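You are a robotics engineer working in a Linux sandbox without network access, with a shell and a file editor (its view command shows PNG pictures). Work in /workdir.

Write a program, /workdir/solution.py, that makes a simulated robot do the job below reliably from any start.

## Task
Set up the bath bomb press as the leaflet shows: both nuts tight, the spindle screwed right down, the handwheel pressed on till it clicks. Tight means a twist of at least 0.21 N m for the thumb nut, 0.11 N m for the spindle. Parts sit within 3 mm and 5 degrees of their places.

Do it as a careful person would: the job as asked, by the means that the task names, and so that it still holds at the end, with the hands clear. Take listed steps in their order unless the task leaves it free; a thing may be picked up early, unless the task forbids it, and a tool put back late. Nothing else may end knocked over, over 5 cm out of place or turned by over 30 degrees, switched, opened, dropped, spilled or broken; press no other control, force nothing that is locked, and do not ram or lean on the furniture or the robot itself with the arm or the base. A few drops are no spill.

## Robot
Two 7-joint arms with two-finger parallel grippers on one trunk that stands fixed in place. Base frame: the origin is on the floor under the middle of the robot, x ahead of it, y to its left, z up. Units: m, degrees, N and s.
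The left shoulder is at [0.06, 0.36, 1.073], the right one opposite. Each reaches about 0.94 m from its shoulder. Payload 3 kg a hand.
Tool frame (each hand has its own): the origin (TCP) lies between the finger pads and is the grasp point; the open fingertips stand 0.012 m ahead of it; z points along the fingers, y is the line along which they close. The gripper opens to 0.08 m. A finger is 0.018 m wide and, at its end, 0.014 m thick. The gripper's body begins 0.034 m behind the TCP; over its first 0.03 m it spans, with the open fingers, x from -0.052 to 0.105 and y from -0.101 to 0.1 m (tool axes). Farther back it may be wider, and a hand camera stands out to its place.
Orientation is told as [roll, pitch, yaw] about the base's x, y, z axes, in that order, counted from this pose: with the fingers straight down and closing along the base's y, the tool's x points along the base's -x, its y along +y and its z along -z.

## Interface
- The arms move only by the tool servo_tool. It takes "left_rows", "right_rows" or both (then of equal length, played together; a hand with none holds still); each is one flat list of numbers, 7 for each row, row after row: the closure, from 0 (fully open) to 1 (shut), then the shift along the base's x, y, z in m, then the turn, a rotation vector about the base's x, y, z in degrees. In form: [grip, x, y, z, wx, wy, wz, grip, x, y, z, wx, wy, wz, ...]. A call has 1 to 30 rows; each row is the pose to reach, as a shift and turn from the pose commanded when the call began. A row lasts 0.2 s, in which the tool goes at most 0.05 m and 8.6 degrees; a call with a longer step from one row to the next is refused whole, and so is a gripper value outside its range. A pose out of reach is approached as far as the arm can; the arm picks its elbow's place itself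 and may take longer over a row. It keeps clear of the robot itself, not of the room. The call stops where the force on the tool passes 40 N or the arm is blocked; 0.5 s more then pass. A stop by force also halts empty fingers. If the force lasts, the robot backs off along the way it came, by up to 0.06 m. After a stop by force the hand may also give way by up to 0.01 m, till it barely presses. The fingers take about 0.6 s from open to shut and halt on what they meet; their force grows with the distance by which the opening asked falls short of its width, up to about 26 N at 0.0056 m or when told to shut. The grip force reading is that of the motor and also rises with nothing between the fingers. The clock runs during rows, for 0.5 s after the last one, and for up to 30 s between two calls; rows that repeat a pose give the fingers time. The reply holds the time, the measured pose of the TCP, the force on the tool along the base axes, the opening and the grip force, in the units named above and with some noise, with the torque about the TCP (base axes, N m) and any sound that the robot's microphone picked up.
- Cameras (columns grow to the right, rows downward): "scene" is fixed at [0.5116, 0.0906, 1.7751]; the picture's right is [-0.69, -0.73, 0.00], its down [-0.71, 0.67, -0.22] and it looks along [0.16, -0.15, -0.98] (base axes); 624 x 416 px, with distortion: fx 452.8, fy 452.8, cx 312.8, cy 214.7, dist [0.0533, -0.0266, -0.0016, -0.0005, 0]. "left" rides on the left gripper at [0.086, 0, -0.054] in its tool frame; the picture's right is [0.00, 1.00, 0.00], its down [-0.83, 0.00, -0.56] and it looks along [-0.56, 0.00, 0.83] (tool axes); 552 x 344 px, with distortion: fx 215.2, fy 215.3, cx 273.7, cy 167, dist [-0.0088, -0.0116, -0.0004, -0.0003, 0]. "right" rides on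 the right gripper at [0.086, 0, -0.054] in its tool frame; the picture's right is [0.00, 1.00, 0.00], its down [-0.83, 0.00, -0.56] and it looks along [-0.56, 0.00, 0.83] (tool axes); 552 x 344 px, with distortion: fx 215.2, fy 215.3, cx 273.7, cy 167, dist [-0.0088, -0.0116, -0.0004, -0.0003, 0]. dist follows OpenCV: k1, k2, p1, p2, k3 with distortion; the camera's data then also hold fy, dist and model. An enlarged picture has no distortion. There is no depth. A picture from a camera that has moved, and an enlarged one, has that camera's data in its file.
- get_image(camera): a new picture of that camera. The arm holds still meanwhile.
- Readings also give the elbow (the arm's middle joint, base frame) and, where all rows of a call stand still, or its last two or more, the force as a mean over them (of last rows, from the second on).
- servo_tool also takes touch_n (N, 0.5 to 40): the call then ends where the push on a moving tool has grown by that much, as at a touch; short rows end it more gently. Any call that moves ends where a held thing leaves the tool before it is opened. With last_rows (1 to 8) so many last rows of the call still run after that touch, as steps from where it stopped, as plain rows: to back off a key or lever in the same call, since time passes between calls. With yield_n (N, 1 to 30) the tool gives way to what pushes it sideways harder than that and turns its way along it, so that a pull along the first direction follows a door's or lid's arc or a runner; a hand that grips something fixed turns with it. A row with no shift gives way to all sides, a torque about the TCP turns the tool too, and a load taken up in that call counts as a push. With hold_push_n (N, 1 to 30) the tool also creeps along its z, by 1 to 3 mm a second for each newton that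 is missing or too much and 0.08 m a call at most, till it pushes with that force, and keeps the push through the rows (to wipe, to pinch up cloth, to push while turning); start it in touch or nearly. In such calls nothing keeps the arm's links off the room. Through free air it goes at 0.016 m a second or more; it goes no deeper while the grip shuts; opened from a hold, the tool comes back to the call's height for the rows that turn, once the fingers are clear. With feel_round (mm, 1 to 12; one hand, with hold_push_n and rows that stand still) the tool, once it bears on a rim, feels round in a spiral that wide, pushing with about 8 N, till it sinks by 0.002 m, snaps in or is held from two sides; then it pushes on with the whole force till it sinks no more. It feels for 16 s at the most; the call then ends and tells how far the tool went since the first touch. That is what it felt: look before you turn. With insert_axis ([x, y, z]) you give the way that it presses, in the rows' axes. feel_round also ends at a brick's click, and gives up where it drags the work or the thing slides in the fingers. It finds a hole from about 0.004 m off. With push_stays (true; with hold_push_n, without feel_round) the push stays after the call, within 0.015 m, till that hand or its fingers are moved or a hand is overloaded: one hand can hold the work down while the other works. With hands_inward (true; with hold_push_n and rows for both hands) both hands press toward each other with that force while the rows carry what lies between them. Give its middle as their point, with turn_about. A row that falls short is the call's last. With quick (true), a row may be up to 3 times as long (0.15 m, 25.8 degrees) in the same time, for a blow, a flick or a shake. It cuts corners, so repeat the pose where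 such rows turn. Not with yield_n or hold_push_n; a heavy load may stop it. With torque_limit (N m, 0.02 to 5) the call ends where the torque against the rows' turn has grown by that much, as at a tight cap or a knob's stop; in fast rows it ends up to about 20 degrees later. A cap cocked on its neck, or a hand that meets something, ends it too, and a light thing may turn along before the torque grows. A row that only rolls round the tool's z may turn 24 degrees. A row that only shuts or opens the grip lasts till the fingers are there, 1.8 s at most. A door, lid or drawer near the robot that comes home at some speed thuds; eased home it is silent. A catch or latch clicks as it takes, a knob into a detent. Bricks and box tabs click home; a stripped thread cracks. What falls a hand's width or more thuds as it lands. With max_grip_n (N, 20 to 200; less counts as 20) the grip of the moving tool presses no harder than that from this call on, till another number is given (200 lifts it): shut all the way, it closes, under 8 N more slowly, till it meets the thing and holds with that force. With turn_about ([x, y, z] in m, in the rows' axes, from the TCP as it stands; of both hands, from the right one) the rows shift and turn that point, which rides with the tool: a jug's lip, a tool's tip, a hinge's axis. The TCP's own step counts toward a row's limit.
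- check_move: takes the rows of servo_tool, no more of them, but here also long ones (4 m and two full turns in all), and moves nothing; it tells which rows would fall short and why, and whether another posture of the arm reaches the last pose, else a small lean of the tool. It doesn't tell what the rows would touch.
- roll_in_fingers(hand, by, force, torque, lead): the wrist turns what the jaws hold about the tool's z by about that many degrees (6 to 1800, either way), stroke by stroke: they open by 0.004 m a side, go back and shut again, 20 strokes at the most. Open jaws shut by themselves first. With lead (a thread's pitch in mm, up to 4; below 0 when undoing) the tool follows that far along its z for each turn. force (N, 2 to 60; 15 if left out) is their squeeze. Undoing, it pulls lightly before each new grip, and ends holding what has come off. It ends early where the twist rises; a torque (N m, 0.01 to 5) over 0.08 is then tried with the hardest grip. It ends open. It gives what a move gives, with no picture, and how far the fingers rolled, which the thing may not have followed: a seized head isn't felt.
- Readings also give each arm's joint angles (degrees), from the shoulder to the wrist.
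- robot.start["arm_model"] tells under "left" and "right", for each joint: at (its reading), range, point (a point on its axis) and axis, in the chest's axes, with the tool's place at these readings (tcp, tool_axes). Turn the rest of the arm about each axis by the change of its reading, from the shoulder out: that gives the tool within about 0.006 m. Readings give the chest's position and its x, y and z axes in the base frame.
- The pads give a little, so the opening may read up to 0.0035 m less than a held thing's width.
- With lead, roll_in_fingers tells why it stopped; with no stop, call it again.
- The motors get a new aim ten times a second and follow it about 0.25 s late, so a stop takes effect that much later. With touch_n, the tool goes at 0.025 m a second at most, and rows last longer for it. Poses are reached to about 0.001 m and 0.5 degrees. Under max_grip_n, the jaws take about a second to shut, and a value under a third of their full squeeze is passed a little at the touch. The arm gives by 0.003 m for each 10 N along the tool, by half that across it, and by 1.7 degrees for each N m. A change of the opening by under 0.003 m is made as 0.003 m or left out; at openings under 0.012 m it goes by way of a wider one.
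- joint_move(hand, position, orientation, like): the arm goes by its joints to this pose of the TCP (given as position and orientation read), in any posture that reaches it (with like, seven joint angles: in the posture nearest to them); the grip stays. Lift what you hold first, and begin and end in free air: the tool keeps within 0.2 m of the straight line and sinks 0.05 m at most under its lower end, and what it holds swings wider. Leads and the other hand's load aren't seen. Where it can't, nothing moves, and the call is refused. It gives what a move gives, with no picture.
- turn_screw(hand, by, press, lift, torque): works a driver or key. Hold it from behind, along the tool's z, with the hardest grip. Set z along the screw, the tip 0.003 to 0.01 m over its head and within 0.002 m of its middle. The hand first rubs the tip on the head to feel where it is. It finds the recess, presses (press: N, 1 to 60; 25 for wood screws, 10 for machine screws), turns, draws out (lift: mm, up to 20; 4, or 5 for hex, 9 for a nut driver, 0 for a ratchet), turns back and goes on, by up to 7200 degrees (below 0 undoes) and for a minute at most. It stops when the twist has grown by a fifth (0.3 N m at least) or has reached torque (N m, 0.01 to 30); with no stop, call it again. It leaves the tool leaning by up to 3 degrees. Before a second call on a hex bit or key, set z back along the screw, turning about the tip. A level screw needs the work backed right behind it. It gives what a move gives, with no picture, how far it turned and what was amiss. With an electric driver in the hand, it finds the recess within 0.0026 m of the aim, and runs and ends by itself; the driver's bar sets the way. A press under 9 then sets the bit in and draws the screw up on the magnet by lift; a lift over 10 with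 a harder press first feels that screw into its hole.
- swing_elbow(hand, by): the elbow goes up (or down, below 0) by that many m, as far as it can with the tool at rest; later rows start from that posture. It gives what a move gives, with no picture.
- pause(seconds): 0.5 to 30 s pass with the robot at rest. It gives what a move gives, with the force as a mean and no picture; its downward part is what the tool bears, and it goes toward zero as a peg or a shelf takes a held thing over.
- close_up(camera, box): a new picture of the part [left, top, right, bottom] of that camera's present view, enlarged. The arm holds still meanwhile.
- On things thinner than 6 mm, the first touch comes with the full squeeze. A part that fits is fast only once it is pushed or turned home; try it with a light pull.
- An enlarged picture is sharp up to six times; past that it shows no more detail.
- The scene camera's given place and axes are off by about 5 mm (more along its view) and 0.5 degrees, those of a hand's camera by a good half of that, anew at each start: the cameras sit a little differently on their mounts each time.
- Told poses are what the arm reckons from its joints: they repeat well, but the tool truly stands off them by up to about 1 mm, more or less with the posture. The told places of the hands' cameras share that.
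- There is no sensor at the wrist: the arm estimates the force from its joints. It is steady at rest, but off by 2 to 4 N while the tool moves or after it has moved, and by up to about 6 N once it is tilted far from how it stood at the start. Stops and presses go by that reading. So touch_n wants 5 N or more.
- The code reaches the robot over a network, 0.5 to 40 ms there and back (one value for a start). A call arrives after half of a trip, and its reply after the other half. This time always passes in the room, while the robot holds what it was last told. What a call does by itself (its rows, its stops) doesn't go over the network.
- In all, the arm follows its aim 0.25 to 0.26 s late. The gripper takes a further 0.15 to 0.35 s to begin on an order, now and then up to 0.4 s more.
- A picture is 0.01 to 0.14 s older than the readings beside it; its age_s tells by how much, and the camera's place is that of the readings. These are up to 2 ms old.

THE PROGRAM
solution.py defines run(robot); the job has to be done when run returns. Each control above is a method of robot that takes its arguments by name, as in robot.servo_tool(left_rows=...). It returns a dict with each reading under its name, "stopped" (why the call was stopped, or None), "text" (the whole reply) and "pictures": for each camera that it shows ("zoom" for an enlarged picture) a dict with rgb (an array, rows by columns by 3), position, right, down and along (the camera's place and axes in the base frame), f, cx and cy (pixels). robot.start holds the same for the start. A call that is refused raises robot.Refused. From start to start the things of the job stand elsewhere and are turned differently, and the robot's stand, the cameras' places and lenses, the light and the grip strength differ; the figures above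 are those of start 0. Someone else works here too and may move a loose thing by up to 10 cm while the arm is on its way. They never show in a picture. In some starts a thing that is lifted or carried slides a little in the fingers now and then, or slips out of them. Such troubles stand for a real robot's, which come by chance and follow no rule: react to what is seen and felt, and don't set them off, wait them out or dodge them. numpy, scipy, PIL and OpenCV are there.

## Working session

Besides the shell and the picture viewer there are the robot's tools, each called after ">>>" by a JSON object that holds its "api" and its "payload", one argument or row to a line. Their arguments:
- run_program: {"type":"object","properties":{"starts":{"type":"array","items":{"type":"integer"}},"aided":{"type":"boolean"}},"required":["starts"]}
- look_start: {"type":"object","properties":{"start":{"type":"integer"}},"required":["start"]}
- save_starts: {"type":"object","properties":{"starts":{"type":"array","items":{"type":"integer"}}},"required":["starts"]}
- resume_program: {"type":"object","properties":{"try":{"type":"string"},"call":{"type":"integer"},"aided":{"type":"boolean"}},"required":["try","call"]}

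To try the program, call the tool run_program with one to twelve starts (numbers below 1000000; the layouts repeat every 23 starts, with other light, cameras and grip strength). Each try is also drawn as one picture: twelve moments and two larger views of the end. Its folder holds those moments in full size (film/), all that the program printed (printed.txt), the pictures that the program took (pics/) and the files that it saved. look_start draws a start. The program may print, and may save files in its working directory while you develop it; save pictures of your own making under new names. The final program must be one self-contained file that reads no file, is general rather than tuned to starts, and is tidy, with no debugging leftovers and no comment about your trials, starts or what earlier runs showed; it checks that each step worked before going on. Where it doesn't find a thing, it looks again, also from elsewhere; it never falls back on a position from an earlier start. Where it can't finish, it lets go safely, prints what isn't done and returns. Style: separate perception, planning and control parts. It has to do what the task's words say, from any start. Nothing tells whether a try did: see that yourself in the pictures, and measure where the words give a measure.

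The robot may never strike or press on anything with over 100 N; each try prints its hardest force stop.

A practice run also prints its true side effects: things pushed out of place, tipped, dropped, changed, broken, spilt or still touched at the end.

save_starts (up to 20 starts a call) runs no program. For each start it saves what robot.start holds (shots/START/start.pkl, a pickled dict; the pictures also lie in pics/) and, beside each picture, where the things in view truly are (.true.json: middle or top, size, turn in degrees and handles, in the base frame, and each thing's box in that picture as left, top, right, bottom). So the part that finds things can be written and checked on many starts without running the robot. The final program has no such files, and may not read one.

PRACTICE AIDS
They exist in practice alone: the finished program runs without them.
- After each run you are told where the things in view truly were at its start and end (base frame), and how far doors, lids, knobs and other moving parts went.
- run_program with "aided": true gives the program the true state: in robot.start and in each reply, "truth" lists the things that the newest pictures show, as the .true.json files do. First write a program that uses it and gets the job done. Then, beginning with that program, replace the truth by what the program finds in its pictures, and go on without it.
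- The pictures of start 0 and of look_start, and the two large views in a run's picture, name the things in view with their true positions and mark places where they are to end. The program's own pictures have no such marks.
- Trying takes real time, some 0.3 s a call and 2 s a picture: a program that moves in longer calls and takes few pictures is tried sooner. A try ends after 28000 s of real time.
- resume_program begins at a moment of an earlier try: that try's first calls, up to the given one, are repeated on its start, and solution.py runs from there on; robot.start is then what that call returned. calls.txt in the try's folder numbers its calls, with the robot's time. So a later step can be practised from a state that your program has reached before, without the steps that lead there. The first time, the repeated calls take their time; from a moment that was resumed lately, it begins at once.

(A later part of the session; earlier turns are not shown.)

```bash
cd /workdir && grep -n -B2 -A3 "o59\b" runs/030_start7/log.txt | grep -v "in grown" | cut -c1-200; cat src/p4*.py
```

```text
108-  586/ 553 #352    refit True holder [ 0.8383 -0.1864  0.7697] t0 e0.82 c0.79 n51 o57
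109-  615/ 582 #370    refit True board [ 0.674  -0.2381  0.7445] t0 ERR [ -1.   -1.1 -20.5] t0 e0.77 c0.71 n329 o58
110:  626/ 590 #377    find spindle None e0.02 c1.00 n227 o59
111-  635/ 597 #384    find  spindle [ 0.8027 -0.1865  0.7549] t95 ERR [-1.3 -1.5 -0.1] t94 e0.66 c1.00 n309 o60
112-  644/ 604 #389    find  spindle [ 0.803  -0.186   0.7558] t94 ERR [-1.  -1.   0.8] t94 e0.75 c1.00 n229 o61
113-  644/ 620 #389   plan spindle right cost 1.4 lean 11 w28/38 final False
# ======================================================================================
# Planning
# ======================================================================================

SIDES = {'left': 1, 'right': -1}
SHOULDERS = {hand: np.array([0.06, 0.36 * side, 1.073]) for hand, side in SIDES.items()}
UPPER_ARM, FOREARM, WRIST_OFFSET, HAND_LENGTH, ARM_RADIUS = 0.3266, 0.3928, 0.088, 0.207, 0.06
FOREARM_CRANK = np.radians(12.1)
DOWN = np.diag([-1.0, 1, -1, 1])
CAMERA_PLACE = np.array([0.086, 0, -0.054])
FULL_OPENING = 0.08
APPROACH = 0.04
OVER_PARTS, OVER_POSTS = TABLE + 0.11, TABLE + 0.25
RING_PINCH, RING_HOVER, RING_OPENING = np.array([0, 0.028, 0.027]), 0.012, 0.02
FINGER_POINTS = np.vstack([solid.skin(4 * MM)[0] for solid in FINGER.solids])
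PALM_POINTS = np.vstack([solid.skin(8 * MM)[0] for solid in PALM.solids])

# Where a thing may be pinched: place along x and z and width (mm), skew (degrees), and a cost.
PINCHES = {
    CUP: [(0, 22, 51, 0, 0)],
    SLEEVE: [(0, 46, 59, 0, 0)],
    PLUNGER: [(0, 60, 22, 0, 0), (0, 20, 51, 0, 0.5)],
    CROSSBAR: [(0, 11, 30, 0, 0), (-25, 11, 30, 0, 1), (25, 11, 30, 0, 1)],
    NUT: [(0, 13.5, 29.2, 0, 0), (0, 2, 29.2, 0, 1.5), (0, 7.5, 15, 90, 2)],
    SPINDLE: [(0, 44, 27.6, 0, 0), (0, 25, 11, 0, 0.3), (0, 16, 11, 0, 0.6), (0, 7, 11, 0, 1.2), (0, 32, 64, 90, 1),
              *((0, height, width, side * skew, cost) for side in (-1, 1)
                for height, width, skew, cost in ((44, 31.5, 22, 1), (18, 17.5, 20, 1.2), (7, 20, 28, 2)))],
    WHEEL: [(0, 21, 53.6, 0, 0), (0, 15, 53.6, 0, 1.5), (0, 12.7, 25.3, 90, 2)],
    HOLDER: [(0, 42, 27, 0, 0)],
}
FINGER_GAPS = ((5, 0), (2.5, 1.2))
EXTRA_MOVE_COST = 2.0
EDGE_ROOM, POST_BERTH, HEIGHT_STEP = 0.16, 0.055, 0.03

Posture = namedtuple('Posture', 'reach bend roll spine')
Grasps = namedtuple('Grasps', 'grips widths openings costs')
Move = namedtuple('Move', 'cost hand pick width opening target final')


def upright(point, yaw):
    """The tool pointing straight down."""
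    return shift(point) @ about(Z, yaw) @ DOWN


def nearer_hand(point):
    return min(SIDES, key=lambda hand: length(point - SHOULDERS[hand]))


def posture(hand, tools):
    """The arm with its elbow up: shoulder to wrist, the last two joints, and points inside it."""
    ahead = axis_of(tools)
    joint = origin(tools) - HAND_LENGTH * ahead
    forearm = joint - SHOULDERS[hand]
    for _ in range(6):
        out = unit(forearm - dot(forearm, ahead)[..., None] * ahead)
        wrist = joint - WRIST_OFFSET * out
        reach, along = length(wrist - SHOULDERS[hand]), unit(wrist - SHOULDERS[hand])
        up = unit(Z - along * along[..., 2:])
        dip = np.arccos(np.clip((FOREARM ** 2 + reach ** 2 - UPPER_ARM ** 2) / (2 * FOREARM * reach), -1, 1))[..., None]
        forearm = np.cos(dip + FOREARM_CRANK) * along - np.sin(dip + FOREARM_CRANK) * up
    front = -axis_of(tools, 0)
    roll = -SIDES[hand] * np.degrees(np.arctan2(dot(np.cross(out, front), ahead), dot(out, front)))
    bulge = wrist - 0.07 * SIDES[hand] * np.cross(out, ahead)
    elbow = wrist - FOREARM * (np.cos(dip) * along - np.sin(dip) * up) + 0.04 * SIDES[hand] * np.cross(up, along)
    spine = np.stack([joint, wrist, bulge, wrist - 0.1 * forearm, bulge - 0.1 * forearm, wrist - 0.2 * forearm, elbow], -2)
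    return Posture(reach, angle_between(forearm, ahead), (roll + 225) % 360 - 225, spine)


def reachable(arm, slack=0.0):
    return ((arm.reach > 0.35 - 0.03 * slack) & (arm.reach < 0.70 + 0.012 * slack)
            & (arm.bend > 24 - 6 * slack) & (np.abs(arm.roll + 45) < 148 + 12 * slack))


def finger_points(opening):
    return np.vstack([to_world(finger.pose, FINGER_POINTS) for finger in fingers(np.eye(4), opening)])


def nearest(points, things, cap):
    """For each set of points, its distance from the nearest of the things, up to a cap."""
    flat = points.reshape(-1, 3)
    columns = np.ascontiguousarray(flat.T)
    least, most = columns.min(1), columns.max(1)
    distances = np.full(len(flat), float(cap))
    for thing in things:
        for solid in thing.shape.solids:
            corners = to_world(thing.pose, solid.corners)
            low, high = corners.min(0) - cap, corners.max(0) + cap
            if (low < most).all() and (high > least).all():
                close = np.flatnonzero(((columns > low[:, None]) & (columns < high[:, None])).all(0))
                distances[close] = np.minimum(distances[close], solid.distance(to_local(thing.pose, flat[close])))
    return distances.reshape(points.shape[:-1]).min(-1)


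def room(hand, tools, opening, things, cap, held=None):
    """How far the hand stays from the ground, and how far from everything else."""
    boards = [thing for thing in things if thing.shape is BOARD]
    rest = [thing for thing in things if thing.shape is not BOARD]
    tips = finger_points(opening)
    if held is not None:
        tips = np.vstack([tips, to_world(held.pose, held.shape.skin)])
    ground, beside = [], []
    for batch in np.array_split(tools, len(tools) // 40 + 1):
        parts = ((to_world(batch, tips), 0), (to_world(batch, PALM_POINTS), 3 * MM),
                 (posture(hand, batch).spine, ARM_RADIUS + 0.01))
        ground.append(np.min([np.minimum(points[..., 2].min(-1) - TABLE, nearest(points, boards, cap + margin)) - margin
                              for points, margin in parts], 0))
        beside.append(np.min([nearest(points, rest, cap + margin) - margin for points, margin in parts], 0))
    return np.concatenate(ground), np.concatenate(beside)


def blend(hand, start, end, shares):
    """Poses on the way between two others, with the wrist rolling within its range."""
    shares = np.asarray(shares)[:, None]
    ahead = unit(axis_of(start) + shares * (axis_of(end) - axis_of(start)))
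    tools = turn(swing(axis_of(start), ahead)) @ start
    tools[:, :3, 3] = origin(start) + shares * (origin(end) - origin(start))
    first, last = posture(hand, np.array([start, end])).roll
    return tools @ about(Z, SIDES[hand] * (posture(hand, tools).roll - first - shares[:, 0] * (last - first)))


def leg(hand, start, end, step, degrees=7):
    """Poses from just after the start to the end, at most a step apart."""
    count = max(1, int(np.ceil(length(origin(end) - origin(start)) / step)))
    while True:
        tools = blend(hand, start, end, np.arange(count + 1) / count)
        if count > 200 or max(length(turn_between(a, b)) for a, b in zip(tools, tools[1:])) <= degrees:
            return tools[1:]
        count += 1 + count // 5


def at_height(pose, height):
    return shift(np.maximum(0, height - origin(pose)[..., 2:]) * Z) @ pose


def parking(hand):
    return upright(np.array([0.42, 0.36 * SIDES[hand], 1.13]), 0)


def arm_things(hand, tool, opening):
    """A hand and its forearm, as things that are in the way."""
    return [*fingers(tool, opening), Thing(PALM, tool), *(Thing(LINK, shift(point)) for point in posture(hand, tool).spine)]


def swerves(hand, start, end, held, things):
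    """Poses by way of which a carried part passes beside a post, and not over it."""
    first, last = (to_world(tool, held.centre) * (1, 1, 0) for tool in (start, end))
    along = unit(last - first)
    across = np.cross(Z, along) * np.sign(-along[1] or 1)
    for stand in (thing for thing in things if thing.shape is STAND):
        for post in to_world(stand.pose, np.outer(POSTS, MM * X)) - first:
            if 0.04 < post @ along < length(last - first) - 0.04 and abs(post @ across) < 0.8 * POST_BERTH:
                beside = blend(hand, start, end, [post @ along / length(last - first)])[0]
                return [shift((post @ across + side * POST_BERTH) * across) @ beside
                        for side in ((1, -1) if post @ across < 0.02 else (-1, 1))]
    return []


def lowered(tools, floor, clear):
    """A level path whose earlier part is sunk toward a floor, as far as it stays clear."""
    sunk, sinking = np.zeros(len(tools)), np.arange(len(tools) - 1)
    for depth in np.arange(HEIGHT_STEP, origin(tools[0])[2] - floor + MM, HEIGHT_STEP):
        if len(sinking):
            sinking = sinking[clear(shift(-depth * Z) @ tools[sinking])]
            sunk[sinking] = depth
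    sunk = np.minimum.accumulate(np.minimum(sunk, np.roll(sunk, -1)))
    for k in reversed(range(len(sunk) - 1)):
        sunk[k] = min(sunk[k], sunk[k + 1] + HEIGHT_STEP)
    return shift(-np.outer(sunk, Z)) @ tools


def route(hand, start, end, opening, things, held=None):
    """The corners of a clear path that goes up, across and down, and keeps a load low; None if there is none."""
    def clear(tools):
        return reachable(posture(hand, tools), slack=1) & (np.min(room(hand, tools, opening, things, 0.02, held), 0) > 0.018)

    middle = (origin(start) + origin(end)) / 2 - SHOULDERS[hand]
    detours = [[], [upright(SHOULDERS[hand] * (1, 1, 0) + 0.6 * toward(heading(middle)), heading(middle))]]
    lowest = min(origin(start)[2], origin(end)[2])
    if held is not None:
        detours = [[pose] for pose in swerves(hand, start, end, held, things)] + detours
    elif length((origin(end) - origin(start))[:2]) > 0.03:
        lowest = max(lowest, OVER_PARTS)
    for detour in detours:
        for height in np.arange(lowest, 1.16, HEIGHT_STEP):
            corners = [at_height(pose, height) for pose in (start, *detour, end)]
            tools = np.concatenate([leg(hand, a, b, 0.02) for a, b in zip(corners, corners[1:])])
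            if reachable(posture(hand, tools), slack=1).all() and clear(tools).all():
                if held is not None:
                    tools = lowered(tools, origin(start)[2], clear)
                    corners = [at_height(start, origin(tools[0])[2]), *tools]
                return [*corners, end]
    return None


def side_view(hand, point, things):
    """A tool pose near its parking place from which the idle hand sees a point from the side; or None."""
    away, yaw = grid((0.40, 0.45, 0.50), heading(point - origin(parking(hand))) + np.array([0, -12, 12])).T
    eyes = point - away[:, None] * unit(toward(yaw) - 0.36 * Z)
    tools = shift(eyes) @ about(Z, yaw) @ about(Y, -25) @ DOWN @ shift(-CAMERA_PLACE)
    usable = reachable(posture(hand, tools)) & (np.min(room(hand, tools, FULL_OPENING, things, 0.06), 0) > 0.055)
    return next(iter(tools[usable]), None)


def viewpoints(hand, thing, things, distance, start, count):
    """Tool poses from which the camera sees the thing well, from different sides."""
    yaw, lean, slant, away = grid(np.arange(0, 360, 15), (0, 20), (25, 38), distance * np.array([1, 1.3, 1.7, 2.2])).T
    sights = np.sin(np.radians(lean + slant))[:, None] * toward(yaw) - np.cos(np.radians(lean + slant))[:, None] * Z
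    eyes = thing.centre - away[:, None] * sights
    tools = shift(eyes) @ about(Z, yaw) @ about(Y, -lean) @ DOWN @ shift(-CAMERA_PLACE)
    arm = posture(hand, tools)
    usable = reachable(arm) & (origin(tools)[:, 2] > OVER_PARTS - 5 * MM)
    usable[usable] = np.min(room(hand, tools[usable], FULL_OPENING, things, 0.025), 0) > 0.022
    points = to_world(thing.pose, thing.shape.skin[::max(1, len(thing.shape.skin) // 40)])
    others = [other for other in things if other is not thing and other.shape is not BOARD]
    scores = np.full(len(tools), -np.inf)
    for k in np.flatnonzero(usable):
        scores[k] = -2 * np.mean(np.any([np.zeros(len(points)), *(other.hides(points, eyes[k]) for other in others)], 0))
    scores -= 0.6 * away / distance + 0.01 * lean + 0.003 * np.abs(arm.roll - posture(hand, start).roll) - 0.004 * slant
    chosen = []
    while len(chosen) < count and np.isfinite(scores.max()):
        best = scores.argmax()
        chosen.append(tools[best])
        scores -= 2 * np.maximum(0, 1 - angle_between(sights, sights[best]) / 55)
    chosen.sort(key=lambda tool: posture(hand, tool).roll)
    return min(chosen, chosen[::-1], key=lambda tools: sum(length(turn_between(start, tool)) for tool in tools[:1]))


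def spins(shape):
    """The turns about its axis after which a shape is held and fitted just the same."""
    return about(Z, np.arange(0, 360, {CROSSBAR: 180, SPINDLE: 5}.get(shape, 7.5)))


@functools.cache
def grasps(shape):
    """The kinds of grasp on a shape, as tool poses in its frame."""
    kinds = []
    for along, height, width, skew, cost in PINCHES[shape]:
        shut, apart = finger_points((width + 2) * MM), finger_points((width + 8) * MM)
        way_in = np.vstack([apart - back * Z for back in np.arange(0, APPROACH, 0.012)] + [PALM_POINTS + 3 * MM * Z])
        for pitch, back in grid(np.arange(-172.5, 181, 7.5), (0, 3, 6, 9)):
            if skew and abs(abs(pitch) - 90) > 45:
                continue
            grip = shift(MM * np.array([along, 0, height])) @ about(X, skew) @ about(Y, pitch) @ DOWN @ shift(-back * MM * Z)
            if shape.distance(to_world(grip, shut)).min() > -0.5 * MM and shape.distance(to_world(grip, way_in)).min() > 2 * MM:
                kinds += [(grip, width * MM, (width + 2 * gap) * MM, cost + (back / 11) ** 3 + risk) for gap, risk in FINGER_GAPS]
    return Grasps(*map(np.array, zip(*kinds)))


class Site:
    """The cost of each grasp and spin for one hand on a thing at one pose.

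    Costs start out hopeful, and the costly test for room is made only on request.
    """

    def __init__(self, hand, shape, pose, things, kinds):
        self.hand, self.things, self.openings = hand, things, kinds.openings
        self.tools = (pose @ spins(shape)) @ kinds.grips[:, None]
        lean, cant = angle_between(axis_of(self.tools), -Z), np.abs(angle_between(axis_of(self.tools, 1), Z) - 90)
        self.costs = (lean / 45) ** 2 + (cant / 25) ** 2 + kinds.costs[:, None] / 2
        sane = (lean < 62) & (cant < 30)
        arm = posture(hand, self.tools[sane])
        strain = 0.3 * np.maximum(0, (arm.reach - 0.66) / 0.04) ** 2 + 0.15 * ((arm.roll + 20) / 120) ** 2
        self.costs[sane] += np.where(reachable(arm), strain, np.where(reachable(arm, slack=0.75), strain + 1.5, np.inf))
        self.costs[sane] += 2 * ~reachable(posture(hand, at_height(self.tools[sane], OVER_POSTS)), slack=1)
        self.costs[~sane] = np.inf
        self.tested = ~np.isfinite(self.costs)

    def test(self, kinds):
        """Tests the best spins of these kinds; tells whether the first kind's was settled before."""
        best = self.costs[kinds].argmin(1)
        settled = self.tested[kinds[0], best[0]]
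        fresh = ~self.tested[kinds, best]
        for opening in np.unique(self.openings[kinds[fresh]]):
            chosen = tuple(np.array([kinds, best])[:, fresh & (self.openings[kinds] == opening)])
            self.tested[chosen] = True
            for back in (0, APPROACH / 2, APPROACH):
                tools = self.tools[chosen] @ shift(-back * Z)
                ground, beside = room(self.hand, tools, opening, self.things, 0.012)
                tightness = 2 * (1 - beside / 0.012) ** 2 + 0.5 * np.maximum(0, 1 - ground / 0.004)
                self.costs[chosen] += np.where((ground > 1.5 * MM) & (beside > 1.5 * MM), 0 if back else tightness, np.inf)
                chosen = tuple(np.array(chosen)[:, np.isfinite(self.costs[chosen])])
                if not len(chosen[0]):
                    break
        return settled

    def tool(self, kind):
        return self.tools[kind, self.costs[kind].argmin()]


def cheapest(sites, limit=12):
    """The cost and kind of the best grasp that works at all of these sites."""
    while True:
        totals = sum(site.costs.min(1) for site in sites)
        kinds = np.argsort(totals)[:24]
        kinds = kinds[totals[kinds] < limit]
        if not len(kinds):
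            return np.inf, None
        if all([site.test(kinds) for site in sites]):
            return totals[kinds[0]], kinds[0]


def squared_up(thing):
    """The thing's pose; if it is round, spun so that its y axis lies level."""
    axis = axis_of(thing.pose)
    if thing.shape is CROSSBAR:
        return thing.pose
    return shift(origin(thing.pose)) @ about(Z, heading(axis)) @ about(Y, angle_between(axis, Z))


def resting_spots(part, scene):
    """Places to put a part down: in the open on a board, back from the table's edge, the nearest first."""
    boards = scene.loose(BOARD)
    offsets = grid(np.arange(-0.07, 0.071, 0.01), np.arange(-0.07, 0.071, 0.01), [0.01])
    spots = np.vstack([np.zeros((0, 3)), *(to_world(board.pose, offsets) for board in boards)])
    free = nearest(spots[:, None] + 0.01 * Z, [thing for thing in scene.others(part) if thing not in boards], 0.1)
    spots, free = spots[free > part.shape.radius + 0.01], free[free > part.shape.radius + 0.01]
    if not len(spots):
        return []
    merits = free - 2 * np.maximum(0, EDGE_ROOM - to_local(scene.edge.pose, spots)[:, 0])
    far = [np.maximum(length((spots - shoulder)[:, :2]), 0.68) for shoulder in SHOULDERS.values()]
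    chosen = {np.argmax(merits - distance) for distance in (*far, np.maximum(*far), 0.7 * length(spots - part.centre))}
    return sorted(spots[list(chosen)], key=lambda spot: length(spot - part.centre))


def resting_poses(part, scene, tilt=None):
    """Poses at which a part may be put down to take it afresh: upright or on its side, unless a tilt is given."""
    shape, spots = part.shape, resting_spots(part, scene)
    ways = about(Z, np.arange(0, 360, 45)) @ about(Y, {NUT: 102, WHEEL: 97}.get(shape, 90) if tilt is None else tilt)
    if shape is CROSSBAR:
        ways = about(Z, np.arange(0, 180, 45))
    elif tilt is None and shape is not SPINDLE:
        ways = np.array([np.eye(4), *ways])
    return [shift(spot) @ pose for pose in grounded(shape, ways) for spot in spots]


def plan_move(part, goal, scene):
    """The next move that brings a part toward its goal, directly or by way of rests, or else into the open; or None."""
    kinds, others = grasps(part.shape), scene.others(part)

    def sites(pose):
        return {hand: Site(hand, part.shape, pose, others, kinds) for hand in SIDES}

    def link(first, second, limit):
        return min((cheapest([first[hand], second[hand]], limit) + (hand,) for hand in SIDES), key=lambda option: option[0])

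    def first_move(ends, target, limit):
        cost, kind, hand = link(picks, ends, limit)
        return None if kind is None else Move(
            cost, hand, picks[hand].tool(kind), kinds.widths[kind], kinds.openings[kind], target, target is goal)

    picks = sites(squared_up(part))
    if all(cheapest([site])[1] is None for site in picks.values()):
        return None
    best, move, stops = 18, None, []
    for target in (goal, *resting_poses(part, scene)):
        standing = axis_of(target)[2] > 0.9
        toll = 0
        if target is not goal:
            way, turned = length(origin(target) - origin(part.pose)), angle_between(axis_of(target), axis_of(part.pose))
            toll = EXTRA_MOVE_COST * (1 if standing or part.shape is SPINDLE else 2) + 4 * way + turned / 200
        if stops and best < toll + 1:
            continue
        ends = sites(target)
        onward = min((toll + rest + link(ends, stop, best - toll - rest)[0] for stop, rest in stops), default=0)
        if standing and len(stops) < 3 and np.isfinite(onward):
            stops.append((ends, onward))
        if better := first_move(ends, target, best - onward):
            best, move = better.cost + onward, better
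    if move is None:
        tilt = 90 * round(angle_between(axis_of(part.pose), Z) / 90)
        targets = (target for target in resting_poses(part, scene, tilt) if length(origin(target) - part.centre) > 0.05)
        move = next(filter(None, (first_move(sites(target), target, 12) for target in targets)), None)
    return move


def plan_placing(hand, held, opening, target, things):
    """The tool pose that brings a held part to its target, as it now sits in the fingers; or None."""
    kinds = Grasps(np.linalg.inv(held.pose)[None], None, np.array([opening]), np.zeros(1))
    site = Site(hand, held.shape, target, things, kinds)
    return None if cheapest([site])[1] is None else site.tool(0)


def sidestep(hand, shape, guide):
    """Where to pause beside a guide that the held part would hide from straight above."""
    across = axis_of(guide.pose, 1)
    return (shape is CROSSBAR) * 0.04 * across * np.sign(across @ (SHOULDERS[hand] - guide.centre))


def can_slide(thing, slide, things, edge, inset):
    """Whether a board or the stand slides this far without touching anything or nearing the table's edge."""
    plate = to_world(thing.pose, thing.shape.solids[0].skin(0.012)[0])
    plate = plate[plate[:, 2] < TABLE + 2 * MM] + 6 * MM * Z
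    needed = min(8 * MM, nearest(plate, things, 0.01) - MM)
    return (to_local(edge.pose, plate + slide)[:, 0].min() >= min(inset, to_local(edge.pose, plate)[:, 0].min())
            and nearest(plate + slide, things, 0.01) > needed
            and nearest(plate + np.outer(spaced(0, 1, 0.05), slide)[:, None], things, 0.01).min() > needed)


def stand_slide(stand, things, edge, hand):
    """The least slide that lets this hand work straight down on both posts, and either hand fill the ring."""
    slides = grid(np.arange(-0.2, 0.021, 0.005), np.arange(-0.2, 0.201, 0.005), [0])
    ring = origin(stand.pose) + slides
    posts = ring[:, None] + np.outer(POSTS, MM * axis_of(stand.pose, 0))
    excess = np.maximum(length((posts - SHOULDERS[hand])[..., :2]).max(1) - 0.765,
                        np.max([length((ring - shoulder)[:, :2]) for shoulder in SHOULDERS.values()], 0) - 0.78)
    others = [thing for thing in things if thing is not stand]
    slides = slides[np.argsort(length(slides) + 10 * np.maximum(excess, 0))]
    return next((slide for slide in slides if can_slide(stand, slide, others, edge, 0.012)), np.zeros(3))


def board_slide(board, things, edge):
    """The longest slide toward the robot that the board has room for."""
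    others = [thing for thing in things if thing.shape in (BOARD, STAND) and thing is not board]
    slides = grid(np.arange(-0.08, 0, 0.005), (0, -0.01, 0.01, -0.02, 0.02, -0.03, 0.03), [0])
    return next((slide for slide in slides if can_slide(board, slide, others, edge, -0.03)), np.zeros(3))


def plan_drag(handle, slide, things, moving):
    """The hand, tool pose and opening that drag a board by its holder, or the stand by its ring's wall; or None."""
    if handle.shape is STAND:
        side, cant, pitch = grid((-1, 1), (0, -4, 4), (0, -4, 4, -8, 8)).T
        grips = shift(np.outer(side, RING_PINCH * Y) + (RING_PINCH + RING_HOVER) * Z) @ about(X, cant) @ about(Y, pitch) @ DOWN
        kinds, obstacles = Grasps(grips, None, np.full(len(grips), RING_OPENING), (cant ** 2 + pitch ** 2) / 32), things
    else:
        kinds, obstacles = grasps(HOLDER), [thing for thing in things if thing is not handle]
    hand = nearer_hand(origin(handle.pose))
    site = Site(hand, handle.shape, handle.pose, obstacles, kinds)
    site.costs += 1 - np.abs(axis_of(site.tools, 1) @ unit(slide))
    while (kind := cheapest([site])[1]) is not None:
        way = shift(np.outer(np.linspace(0.1, 1, 10), slide)) @ site.tool(kind)
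        beside = room(hand, way, kinds.openings[kind], [thing for thing in things if thing not in moving], 0.01)[1]
        if reachable(posture(hand, way), slack=0.75).all() and beside.min() > 3 * MM:
            return hand, site.tool(kind), kinds.openings[kind]
        site.costs[kind, site.costs[kind].argmin()] = np.inf
    return None


def plan_overhead(point, opening, things, hands):
    """The first of these hands that reaches a point straight from above, with its tool pose; or None."""
    for hand in hands:
        tools = upright(point, heading(point - SHOULDERS[hand]) + SIDES[hand] * np.array([0, -30, 30, -60, 60, -90]))
        for tool in tools[reachable(posture(hand, tools), slack=0.75)]:
            if np.min(room(hand, tool[None], opening, things, 0.01)) > 2 * MM:
                return hand, tool
    return None


def aligned(part, goal):
    """The goal, spun as near as may be to how the part is turned now."""
    if part.shape is CROSSBAR:
        return min(goal @ spins(CROSSBAR), key=lambda pose: length(turn_between(part.pose, pose)))
    pose = turn(swing(axis_of(part.pose), axis_of(goal))) @ part.pose
    return shift(origin(goal) - origin(pose)) @ pose


def misfit(part, goal):
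    """How far a part is from its goal: sideways, upward, and in angle."""
    offset = origin(part.pose) - origin(goal)
    return length(offset[:2]), offset[2], length(turn_between(part.pose, aligned(part, goal)))
```

```bash
cd /workdir && cat src/p5*.py; ./build; wc solution.py
```

```text
# ======================================================================================
# Control
# ======================================================================================

ROWS_PER_CALL = 24
ELBOW_ROOM, ELBOW_DRIFT_PER_ROW = 0.135, 0.006
FREE_PACE, CARRYING_PACE = 0.035, 0.022
TOUCH = 9


class Trouble(Exception):
    """Something went otherwise than planned; the step has to be looked at afresh."""


class Arm:
    """One arm with its gripper and camera. held is the part in its fingers, in the tool frame."""

    def __init__(self, robot, hand):
        self.robot, self.hand, self.camera = robot, hand, Camera()
        self.closure, self.held_width, self.heard = 0.0, 0.0, ''
        self.held = self.dropped = None
        self.wall = -0.53
        self.read(robot.start)
        picture = robot.start['pictures'][hand]
        self.lens = View(picture, Camera(), self.tool, self.opening)
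        self.mount = relative(self.tool, self.lens.told)

    def read(self, reply):
        self.tool = shift(reply[f'{self.hand}_position'])
        self.tool[:3, :3] = Rotation.from_euler('xyz', reply[f'{self.hand}_orientation'], degrees=True).as_matrix() @ DOWN[:3, :3]
        self.opening, self.elbow, self.joints = (reply[f'{self.hand}_{name}'] for name in ('opening', 'elbow', 'joint angles'))
        self.heard += str(reply.get('heard') or '')
        return reply

    @property
    def part(self):
        """The held part in the base frame."""
        return Thing(self.held.shape, self.tool @ self.held.pose)

    @property
    def empty(self):
        return self.opening < self.held_width - max(4 * MM, 0.3 * self.held_width)

    @property
    def parked(self):
        return length(origin(self.tool) - origin(parking(self.hand))) < 0.02

    @property
    def elbow_room(self):
        return self.elbow[1] - self.wall - ELBOW_ROOM

    def play(self, tools, **options):
        """Runs through these tool poses; tells why the robot stopped, if it did."""
        for first in range(0, len(tools), ROWS_PER_CALL):
            rows = [float(value) for tool in tools[first:first + ROWS_PER_CALL]
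                    for value in (self.closure, *(origin(tool) - origin(self.tool)), *turn_between(self.tool, tool))]
            stopped = self.read(self.robot.servo_tool(**{f'{self.hand}_rows': rows}, **options))['stopped']
            if self.held and ('left the tool' in (stopped or '') or self.empty):
                self.dropped, self.held = self.part, None
                raise Trouble(f'the {self.dropped.shape.name} slipped out of the fingers')
            if stopped:
                return stopped
        return None

    def raise_elbow(self):
        """Brings the elbow back into the upright plane through the shoulder and the wrist, in free air."""
        base, lean, twist, *rest = self.joints
        if abs(twist) > (2 if self.elbow_room < 0.03 else 12):
            angles = Rotation.from_matrix((self.tool @ DOWN)[:3, :3]).as_euler('xyz', degrees=True)
            like = [base + twist, float(lean * np.cos(np.radians(twist))), 0, *rest]
            with contextlib.suppress(self.robot.Refused):
                self.read(self.robot.joint_move(
                    hand=self.hand, position=origin(self.tool).tolist(), orientation=angles.tolist(), like=like))

    def sweep(self, tools):
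        """Runs through poses where nothing should be in the way; backs off if something is."""
        start, stopped = self.tool, self.play(tools)
        if stopped:
            self.play(leg(self.hand, self.tool, start, 0.01, 3)[:4])
            raise Trouble(f'the {self.hand} arm stopped: {stopped}')

    def follow(self, tools):
        """Sweeps through these poses, and makes up what it falls short of the last one."""
        goal = tools[-1]
        self.sweep(tools)
        if length(origin(goal) - origin(self.tool)) > 5 * MM:
            self.sweep(leg(self.hand, self.tool, goal, 0.01))
        if length(origin(goal) - origin(self.tool)) > 8 * MM:
            raise Trouble(f'the {self.hand} arm fell short of its aim')

    def cruise(self, tools):
        """Follows poses through free air; the nearer the elbow is to the wall, the sooner it is set right."""
        while len(tools):
            count = max(3, int(self.elbow_room / ELBOW_DRIFT_PER_ROW))
            self.follow(tools[:count])
            self.raise_elbow()
            tools = tools[count:]

    def creep(self, goal, touch=TOUCH):
        """Goes slowly toward a pose, slowest at the end; tells whether it touched something."""
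        tools = leg(self.hand, self.tool, goal, 2 * MM, 1)
        return bool(self.play(np.concatenate([tools[1:-6:2], tools[-6:]]), touch_n=touch))

    def settle(self, goal):
        """Goes to a pose close by, and corrects what it misses."""
        for _ in range(3):
            if length(origin(goal) - origin(self.tool)) < 0.25 * MM and length(turn_between(self.tool, goal)) < 0.3:
                return
            self.follow(leg(self.hand, self.tool, goal, 6 * MM, 3))

    def nudge(self, vector, step=0.01):
        self.follow(leg(self.hand, self.tool, shift(vector) @ self.tool, step))

    def travel(self, goal, things):
        """Goes up, across and down to a pose, feeling its way where the room gets tight."""
        corners = route(self.hand, self.tool, goal, self.opening, things, self.held)
        if corners is None:
            raise Trouble(f'there is no clear path for the {self.hand} arm')
        pace = CARRYING_PACE if self.held else FREE_PACE
        self.cruise(np.concatenate([leg(self.hand, a, b, pace) for a, b in zip([self.tool, *corners], corners[:-1])]))
        if length(origin(goal) - origin(self.tool)) > 2 * MM:
            descent = leg(self.hand, self.tool, goal, 0.015)
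            clear = np.cumprod(np.min(room(self.hand, descent, self.opening, things, 0.02, self.held), 0) > 0.015).sum()
            if clear:
                self.follow(descent[:clear])
            if clear < len(descent) and self.creep(goal):
                raise Trouble(f'the {self.hand} hand met something on its way down')

    def set_opening(self, opening):
        self.closure = float(np.clip(1 - opening / FULL_OPENING, 0, 1))
        if abs(opening - self.opening) > MM:
            self.play([self.tool] * 3)

    def take(self, part, width):
        self.set_opening(0)
        if not 0.55 * width - MM < self.opening < width + 5 * MM:
            raise Trouble(f'the fingers missed the {part.shape.name}')
        self.held, self.held_width = Thing(part.shape, relative(self.tool, part.pose)), self.opening

    def release(self, opening):
        self.held = None
        self.set_opening(opening)

    def push_down(self, force, **options):
        self.play([self.tool] * 15, hold_push_n=force, insert_axis=[0, 0, -1], **options)

    def screw(self, degrees, lead, torque):
        """Turns what lies between the fingers; tells whether it met the torque, and how far it went."""
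        reply = self.read(self.robot.roll_in_fingers(hand=self.hand, by=degrees, force=15, torque=torque, lead=lead))
        self.closure = float(np.clip(1 - self.opening / FULL_OPENING, 0, 1))
        if self.opening < 0.01:
            raise Trouble('the fingers lost their hold while turning')
        return 'torque' in (reply['stopped'] or ''), abs(reply.get('fingers rolled') or 0)

    def look(self, point=None, radius=1.0):
        """An enlarged picture of the room round a point, or of all that the camera sees."""
        size = np.array(self.lens.rgb.shape[1::-1], float)
        self.lens.told = self.tool @ self.mount
        middle, half = size / 2, size / 2 - 1
        if point is not None:
            middle = self.lens.project(point)[0]
            half = half * np.clip(radius * self.lens.scale(point) / half[1], 0.18, 1)
        middle = np.clip(middle, half, size - half)
        box = [int(value) for value in (*(middle - half), *(middle + half))]
        picture = self.robot.close_up(camera=self.hand, box=box)['pictures']['zoom']
        return View(picture, self.camera, self.tool, self.opening)

  2161  13171 108885 solution.py
```

>>> {"api": "run_program", "payload": {
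  "starts": [1,3,10,11],
  "aided": true
}}

```text
start 1: the program ran to its end; ended at 1439 s after 556 calls; force stops 0; side effects: none; picture: runs/036_start1/film.png
truly, at the start (base frame, m): press stand middle [0.74, 0.152, 0.822], turned -2.0 degrees; pink mold cup middle [0.596, 0.292, 0.756], turned 67.0 degrees; mold sleeve middle [0.699, 0.504, 0.776], turned 82.0 degrees; purple plunger middle [0.854, 0.264, 0.787], turned -35.0 degrees; crossbar middle [0.758, -0.175, 0.768], turned -90.0 degrees; thumb nut middle [0.606, -0.154, 0.747], turned 4.0 degrees; thumb nut middle [0.611, -0.201, 0.747], turned 168.0 degrees; spindle middle [0.87, -0.092, 0.764], turned 14.0 degrees; black handwheel middle [0.838, -0.23, 0.763], turned -90.0 degrees; parts board middle [0.758, 0.375, 0.745], turned -90.0 degrees; parts board middle [0.758, -0.175, 0.765], turned -90.0 degrees
truly, at the end (base frame, m): press stand middle [0.663, 0.016, 0.822], turned -4.0 degrees; pink mold cup middle [0.663, 0.016, 0.77], turned 66.0 degrees; mold sleeve middle [0.662, 0.016, 0.789], turned -45.0 degrees; purple plunger middle [0.663, 0.017, 0.823], turned -67.0 degrees; crossbar middle [0.662, 0.015, 0.883], turned 176.0 degrees; thumb nut middle [0.591, 0.021, 0.894], turned -28.0 degrees; thumb nut middle [0.735, 0.011, 0.894], turned 180.0 degrees; spindle middle [0.662, 0.015, 0.892], turned -149.0 degrees; black handwheel middle [0.662, 0.015, 0.926], turned -63.0 degrees; door middle [0.05, -0.572, 0.999], turned to 0.0 degrees (shut 0.0, open 100.0)
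truly, parts that move: door turns from 0 (shut) to 100 (open) degrees: 0 at the start, 0 to 0 on the way, 0 at the end
The press is set up.

start 3: the program ran to its end; ended at 1812 s after 665 calls; force stops 0; side effects: none; picture: runs/036_start3/film.png
truly, at the start (base frame, m): press stand middle [0.794, -0.083, 0.822], turned -97.0 degrees; pink mold cup middle [0.668, 0.08, 0.756], turned -132.0 degrees; mold sleeve middle [0.76, 0.216, 0.779], turned 150.0 degrees; purple plunger middle [0.881, 0.125, 0.787], turned -90.0 degrees; crossbar middle [0.802, -0.394, 0.768], turned -100.0 degrees; thumb nut middle [0.712, -0.308, 0.757], turned -120.0 degrees; thumb nut middle [0.688, -0.393, 0.757], turned -33.0 degrees; spindle middle [0.942, -0.38, 0.755], turned 39.0 degrees; black handwheel middle [0.852, -0.492, 0.763], turned -57.0 degrees
truly, at the end (base frame, m): press stand middle [0.718, -0.068, 0.822], turned -96.0 degrees; pink mold cup middle [0.717, -0.067, 0.77], turned -135.0 degrees; mold sleeve middle [0.718, -0.066, 0.789], turned 125.0 degrees; purple plunger middle [0.718, -0.066, 0.823], turned -147.0 degrees; crossbar middle [0.718, -0.067, 0.883], turned -96.0 degrees; thumb nut middle [0.726, 0.004, 0.894], turned -148.0 degrees; thumb nut middle [0.71, -0.139, 0.894], turned -58.0 degrees; spindle middle [0.718, -0.067, 0.892], turned -178.0 degrees; black handwheel middle [0.718, -0.067, 0.926], turned -14.0 degrees; parts board middle [0.714, -0.39, 0.765], turned -101.0 degrees; teal washcloth middle [1.005, -0.58, 0.763], its own corners [[1.0, -0.589, 0.743], [1.113, -0.602, 0.745], [1.054, -0.633, 0.776], [0.876, -0.607, 0.743]], 26% lying open; bath bomb press leaflet middle [1.089, -0.154, 0.873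], turned -94.0 degrees
Trouble: the cup has been moved.
Trouble: the holder is not where it was.
Trouble: the holder is not where it was.
Trouble: the holder is not where it was.
Trouble: the holder is not where it was.
Trouble: the holder is not where it was.
Trouble: the holder is not where it was.
The press is set up.

start 10: the program ran to its end; ended at 1417 s after 500 calls; force stops 0; side effects: none; picture: runs/036_start10/film.png
truly, at the start (base frame, m): press stand middle [0.789, -0.104, 0.822], turned 92.0 degrees; pink mold cup middle [0.784, 0.125, 0.766], turned 125.0 degrees; mold sleeve middle [0.774, 0.327, 0.775], turned 57.0 degrees; purple plunger middle [0.866, 0.11, 0.787], turned 67.0 degrees; crossbar middle [0.808, -0.375, 0.768], turned -90.0 degrees; thumb nut middle [0.741, -0.398, 0.757], turned -110.0 degrees; thumb nut middle [0.654, -0.42, 0.747], turned 11.0 degrees; spindle middle [0.86, -0.352, 0.764], turned 2.0 degrees; black handwheel middle [0.906, -0.428, 0.763], turned 31.0 degrees; parts board middle [0.808, -0.375, 0.765], turned -90.0 degrees
truly, at the end (base frame, m): press stand middle [0.718, -0.066, 0.822], turned 96.0 degrees; pink mold cup middle [0.719, -0.066, 0.77], turned 107.0 degrees; mold sleeve middle [0.719, -0.066, 0.789], turned 104.0 degrees; purple plunger middle [0.718, -0.066, 0.823], turned 25.0 degrees; crossbar middle [0.719, -0.067, 0.883], turned -84.0 degrees; thumb nut middle [0.726, -0.138, 0.894], turned -70.0 degrees; thumb nut middle [0.711, 0.006, 0.894], turned 59.0 degrees; spindle middle [0.719, -0.067, 0.892], turned 161.0 degrees; black handwheel middle [0.719, -0.067, 0.926], turned -9.0 degrees
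The press is set up.

start 11: the program ran to its end; ended at 1504 s after 523 calls; force stops 0; side effects: none; picture: runs/036_start11/film.png
truly, at the start (base frame, m): press stand middle [0.746, -0.008, 0.822], turned -52.0 degrees; pink mold cup middle [0.741, 0.219, 0.766], turned -40.0 degrees; mold sleeve middle [0.852, 0.393, 0.779], turned 79.0 degrees; purple plunger middle [0.896, 0.167, 0.782], turned -59.0 degrees; crossbar middle [0.758, -0.275, 0.768], turned -90.0 degrees; thumb nut middle [0.625, -0.199, 0.749], turned -28.0 degrees; thumb nut middle [0.608, -0.308, 0.747], turned 91.0 degrees; spindle middle [0.885, -0.245, 0.755], turned -50.0 degrees; black handwheel middle [0.827, -0.367, 0.763], turned 145.0 degrees; parts board middle [0.783, 0.283, 0.745], turned -93.0 degrees; parts board middle [0.758, -0.275, 0.765], turned -90.0 degrees
truly, at the end (base frame, m): press stand middle [0.727, -0.022, 0.822], turned -53.0 degrees; pink mold cup middle [0.728, -0.021, 0.77], turned -101.0 degrees; mold sleeve middle [0.729, -0.022, 0.789], turned 64.0 degrees; purple plunger middle [0.729, -0.022, 0.823], turned -4.0 degrees; crossbar middle [0.728, -0.022, 0.883], turned -53.0 degrees; thumb nut middle [0.771, -0.079, 0.894], turned 86.0 degrees; thumb nut middle [0.684, 0.036, 0.894], turned 150.0 degrees; spindle middle [0.728, -0.022, 0.892], turned -36.0 degrees; black handwheel middle [0.728, -0.022, 0.926], turned 171.0 degrees
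The press is set up.
```

```bash
cd /workdir && grep -v "in grown" runs/036_start3/log.txt | cut -c1-210 | sed -n '1,400p' | grep -n -i "holder\|board\|PRINT\|DONE\|plan\|ELBOW\|JM\|REFUSED" | cut -c1-200
```

```text
2:   21/  23 #17    find  board [0.8178 0.1742 0.7449] t0 e0.72 c0.61 n696 o12
3:   21/  26 #17    find  board [ 0.7991 -0.3899  0.7451] t0 e0.69 c0.59 n657 o18
7:   47/  44 #29   ELBOW [0.211, -0.3928, 1.3608] [0.6206, -0.4923, 0.9152] [-10.6, 13.7, -3.2, 129.8, 35.4, 26.0, -74.3]
9:   85/  67 #55    refit True board [0.8166 0.1755 0.7449] t0 ERR [ 0.6  0.5 -0.1] t0 e0.76 c0.72 n354 o36
10:   85/  68 #55    refit True board [ 0.8022 -0.3939  0.745 ] t0 ERR [ -13.8 -568.9   -0. ] t0 e0.71 c0.69 n354 o47
11:   85/  68 #55    refit True holder [ 0.8908 -0.3542  0.77  ] t0 e0.77 c0.91 n153 o53
21:   85/ 103 #55 DONE s
27:  144/ 138 #76 DONE 0
29:  158/ 148 #84   plan cup right cost 0.2 lean 0 w51/61 final True
31:  165/ 152 #87 PRINT Trouble: the cup has been moved.
35:  192/ 171 #103   plan cup right cost 0.2 lean 1 w51/61 final True
43:  228/ 201 #124 DONE 1
45:  245/ 213 #130   plan sleeve left cost 0.3 lean 0 w59/69 final True
53:  283/ 247 #152 DONE 2
55:  292/ 255 #158   plan plunger left cost 2.0 lean 23 w22/32 final True
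64:  334/ 293 #183 DONE 3
65:  350/ 303 #189   ELBOW [0.3549, -0.414, 1.2028] [0.8077, -0.4126, 0.8492] [-14.4, 52.4, 14.9, 73.1, -14.1, 56.1, -102.5]
67:  352/ 305 #191   plan crossbar right cost 0.1 lean 0 w30/40 final True
75:  389/ 351 #213 DONE 4
77:  397/ 358 #218   plan thumb nut right cost 0.1 lean 1 w29/39 final True
100:  641/ 700 #277 DONE 5
102:  653/ 709 #284   plan thumb nut right cost 0.1 lean 1 w29/39 final True
128:  975/1201 #348 DONE 6
134: 1118/1347 #393   ELBOW [0.2372, -0.435, 1.337] [0.661, -0.5762, 0.9738] [-25.8, 21.5, 6.6, 104.2, -2.8, 55.0, -107.8]
137: 1153/1383 #405   ELBOW [-0.05, -0.4509, 1.367] [0.4198, -0.3593, 1.1293] [26.9, -39.0, -22.3, 143.5, -14.1, 73.9, 13.1]
141: 1201/1427 #428   plan spindle None
142: 1214/1435 #434    refit True holder [ 0.8908 -0.3546  0.77  ] t0 e0.88 c0.98 n51 o419
143: 1237/1458 #447    refit True board [ 0.7217 -0.3923  0.745 ] t0 ERR [ -0.3  -0.3 -20. ] t0 e0.80 c0.82 n329 o425
145: 1244/1482 #452   plan spindle right cost 8.3 lean 33 w20/30 final False
153: 1313/1542 #477   plan spindle right cost 3.4 lean 16 w28/38 final True
178: 1575/1891 #538 DONE 7
180: 1585/1899 #543   plan handwheel right cost 0.0 lean 3 w54/64 final True
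195: 1652/1966 #581 DONE 8
198: 1674/1983 #594    refit False holder [ 0.8105 -0.3534  0.77  ] t0 e0.45 c0.86 n51 o524
199: 1674/1983 #594 PRINT Trouble: the holder is not where it was.
202: 1702/2005 #609    refit False holder [ 0.8105 -0.3534  0.77  ] t0 e0.47 c0.85 n51 o546
203: 1702/2005 #609 PRINT Trouble: the holder is not where it was.
206: 1729/2025 #623    refit False holder [ 0.8105 -0.3534  0.77  ] t0 e0.44 c0.87 n51 o568
207: 1729/2025 #623 PRINT Trouble: the holder is not where it was.
210: 1756/2046 #637    refit False holder [ 0.8105 -0.3534  0.77  ] t0 e0.45 c0.87 n51 o590
211: 1756/2046 #637 PRINT Trouble: the holder is not where it was.
214: 1784/2067 #651    refit False holder [ 0.8105 -0.3534  0.77  ] t0 e0.47 c0.90 n51 o612
215: 1784/2067 #651 PRINT Trouble: the holder is not where it was.
218: 1812/2088 #665    refit False holder [ 0.8105 -0.3534  0.77  ] t0 e0.46 c0.89 n51 o634
219: 1812/2088 #665 PRINT Trouble: the holder is not where it was.
220: 1812/2088 #665 PRINT The press is set up.
```

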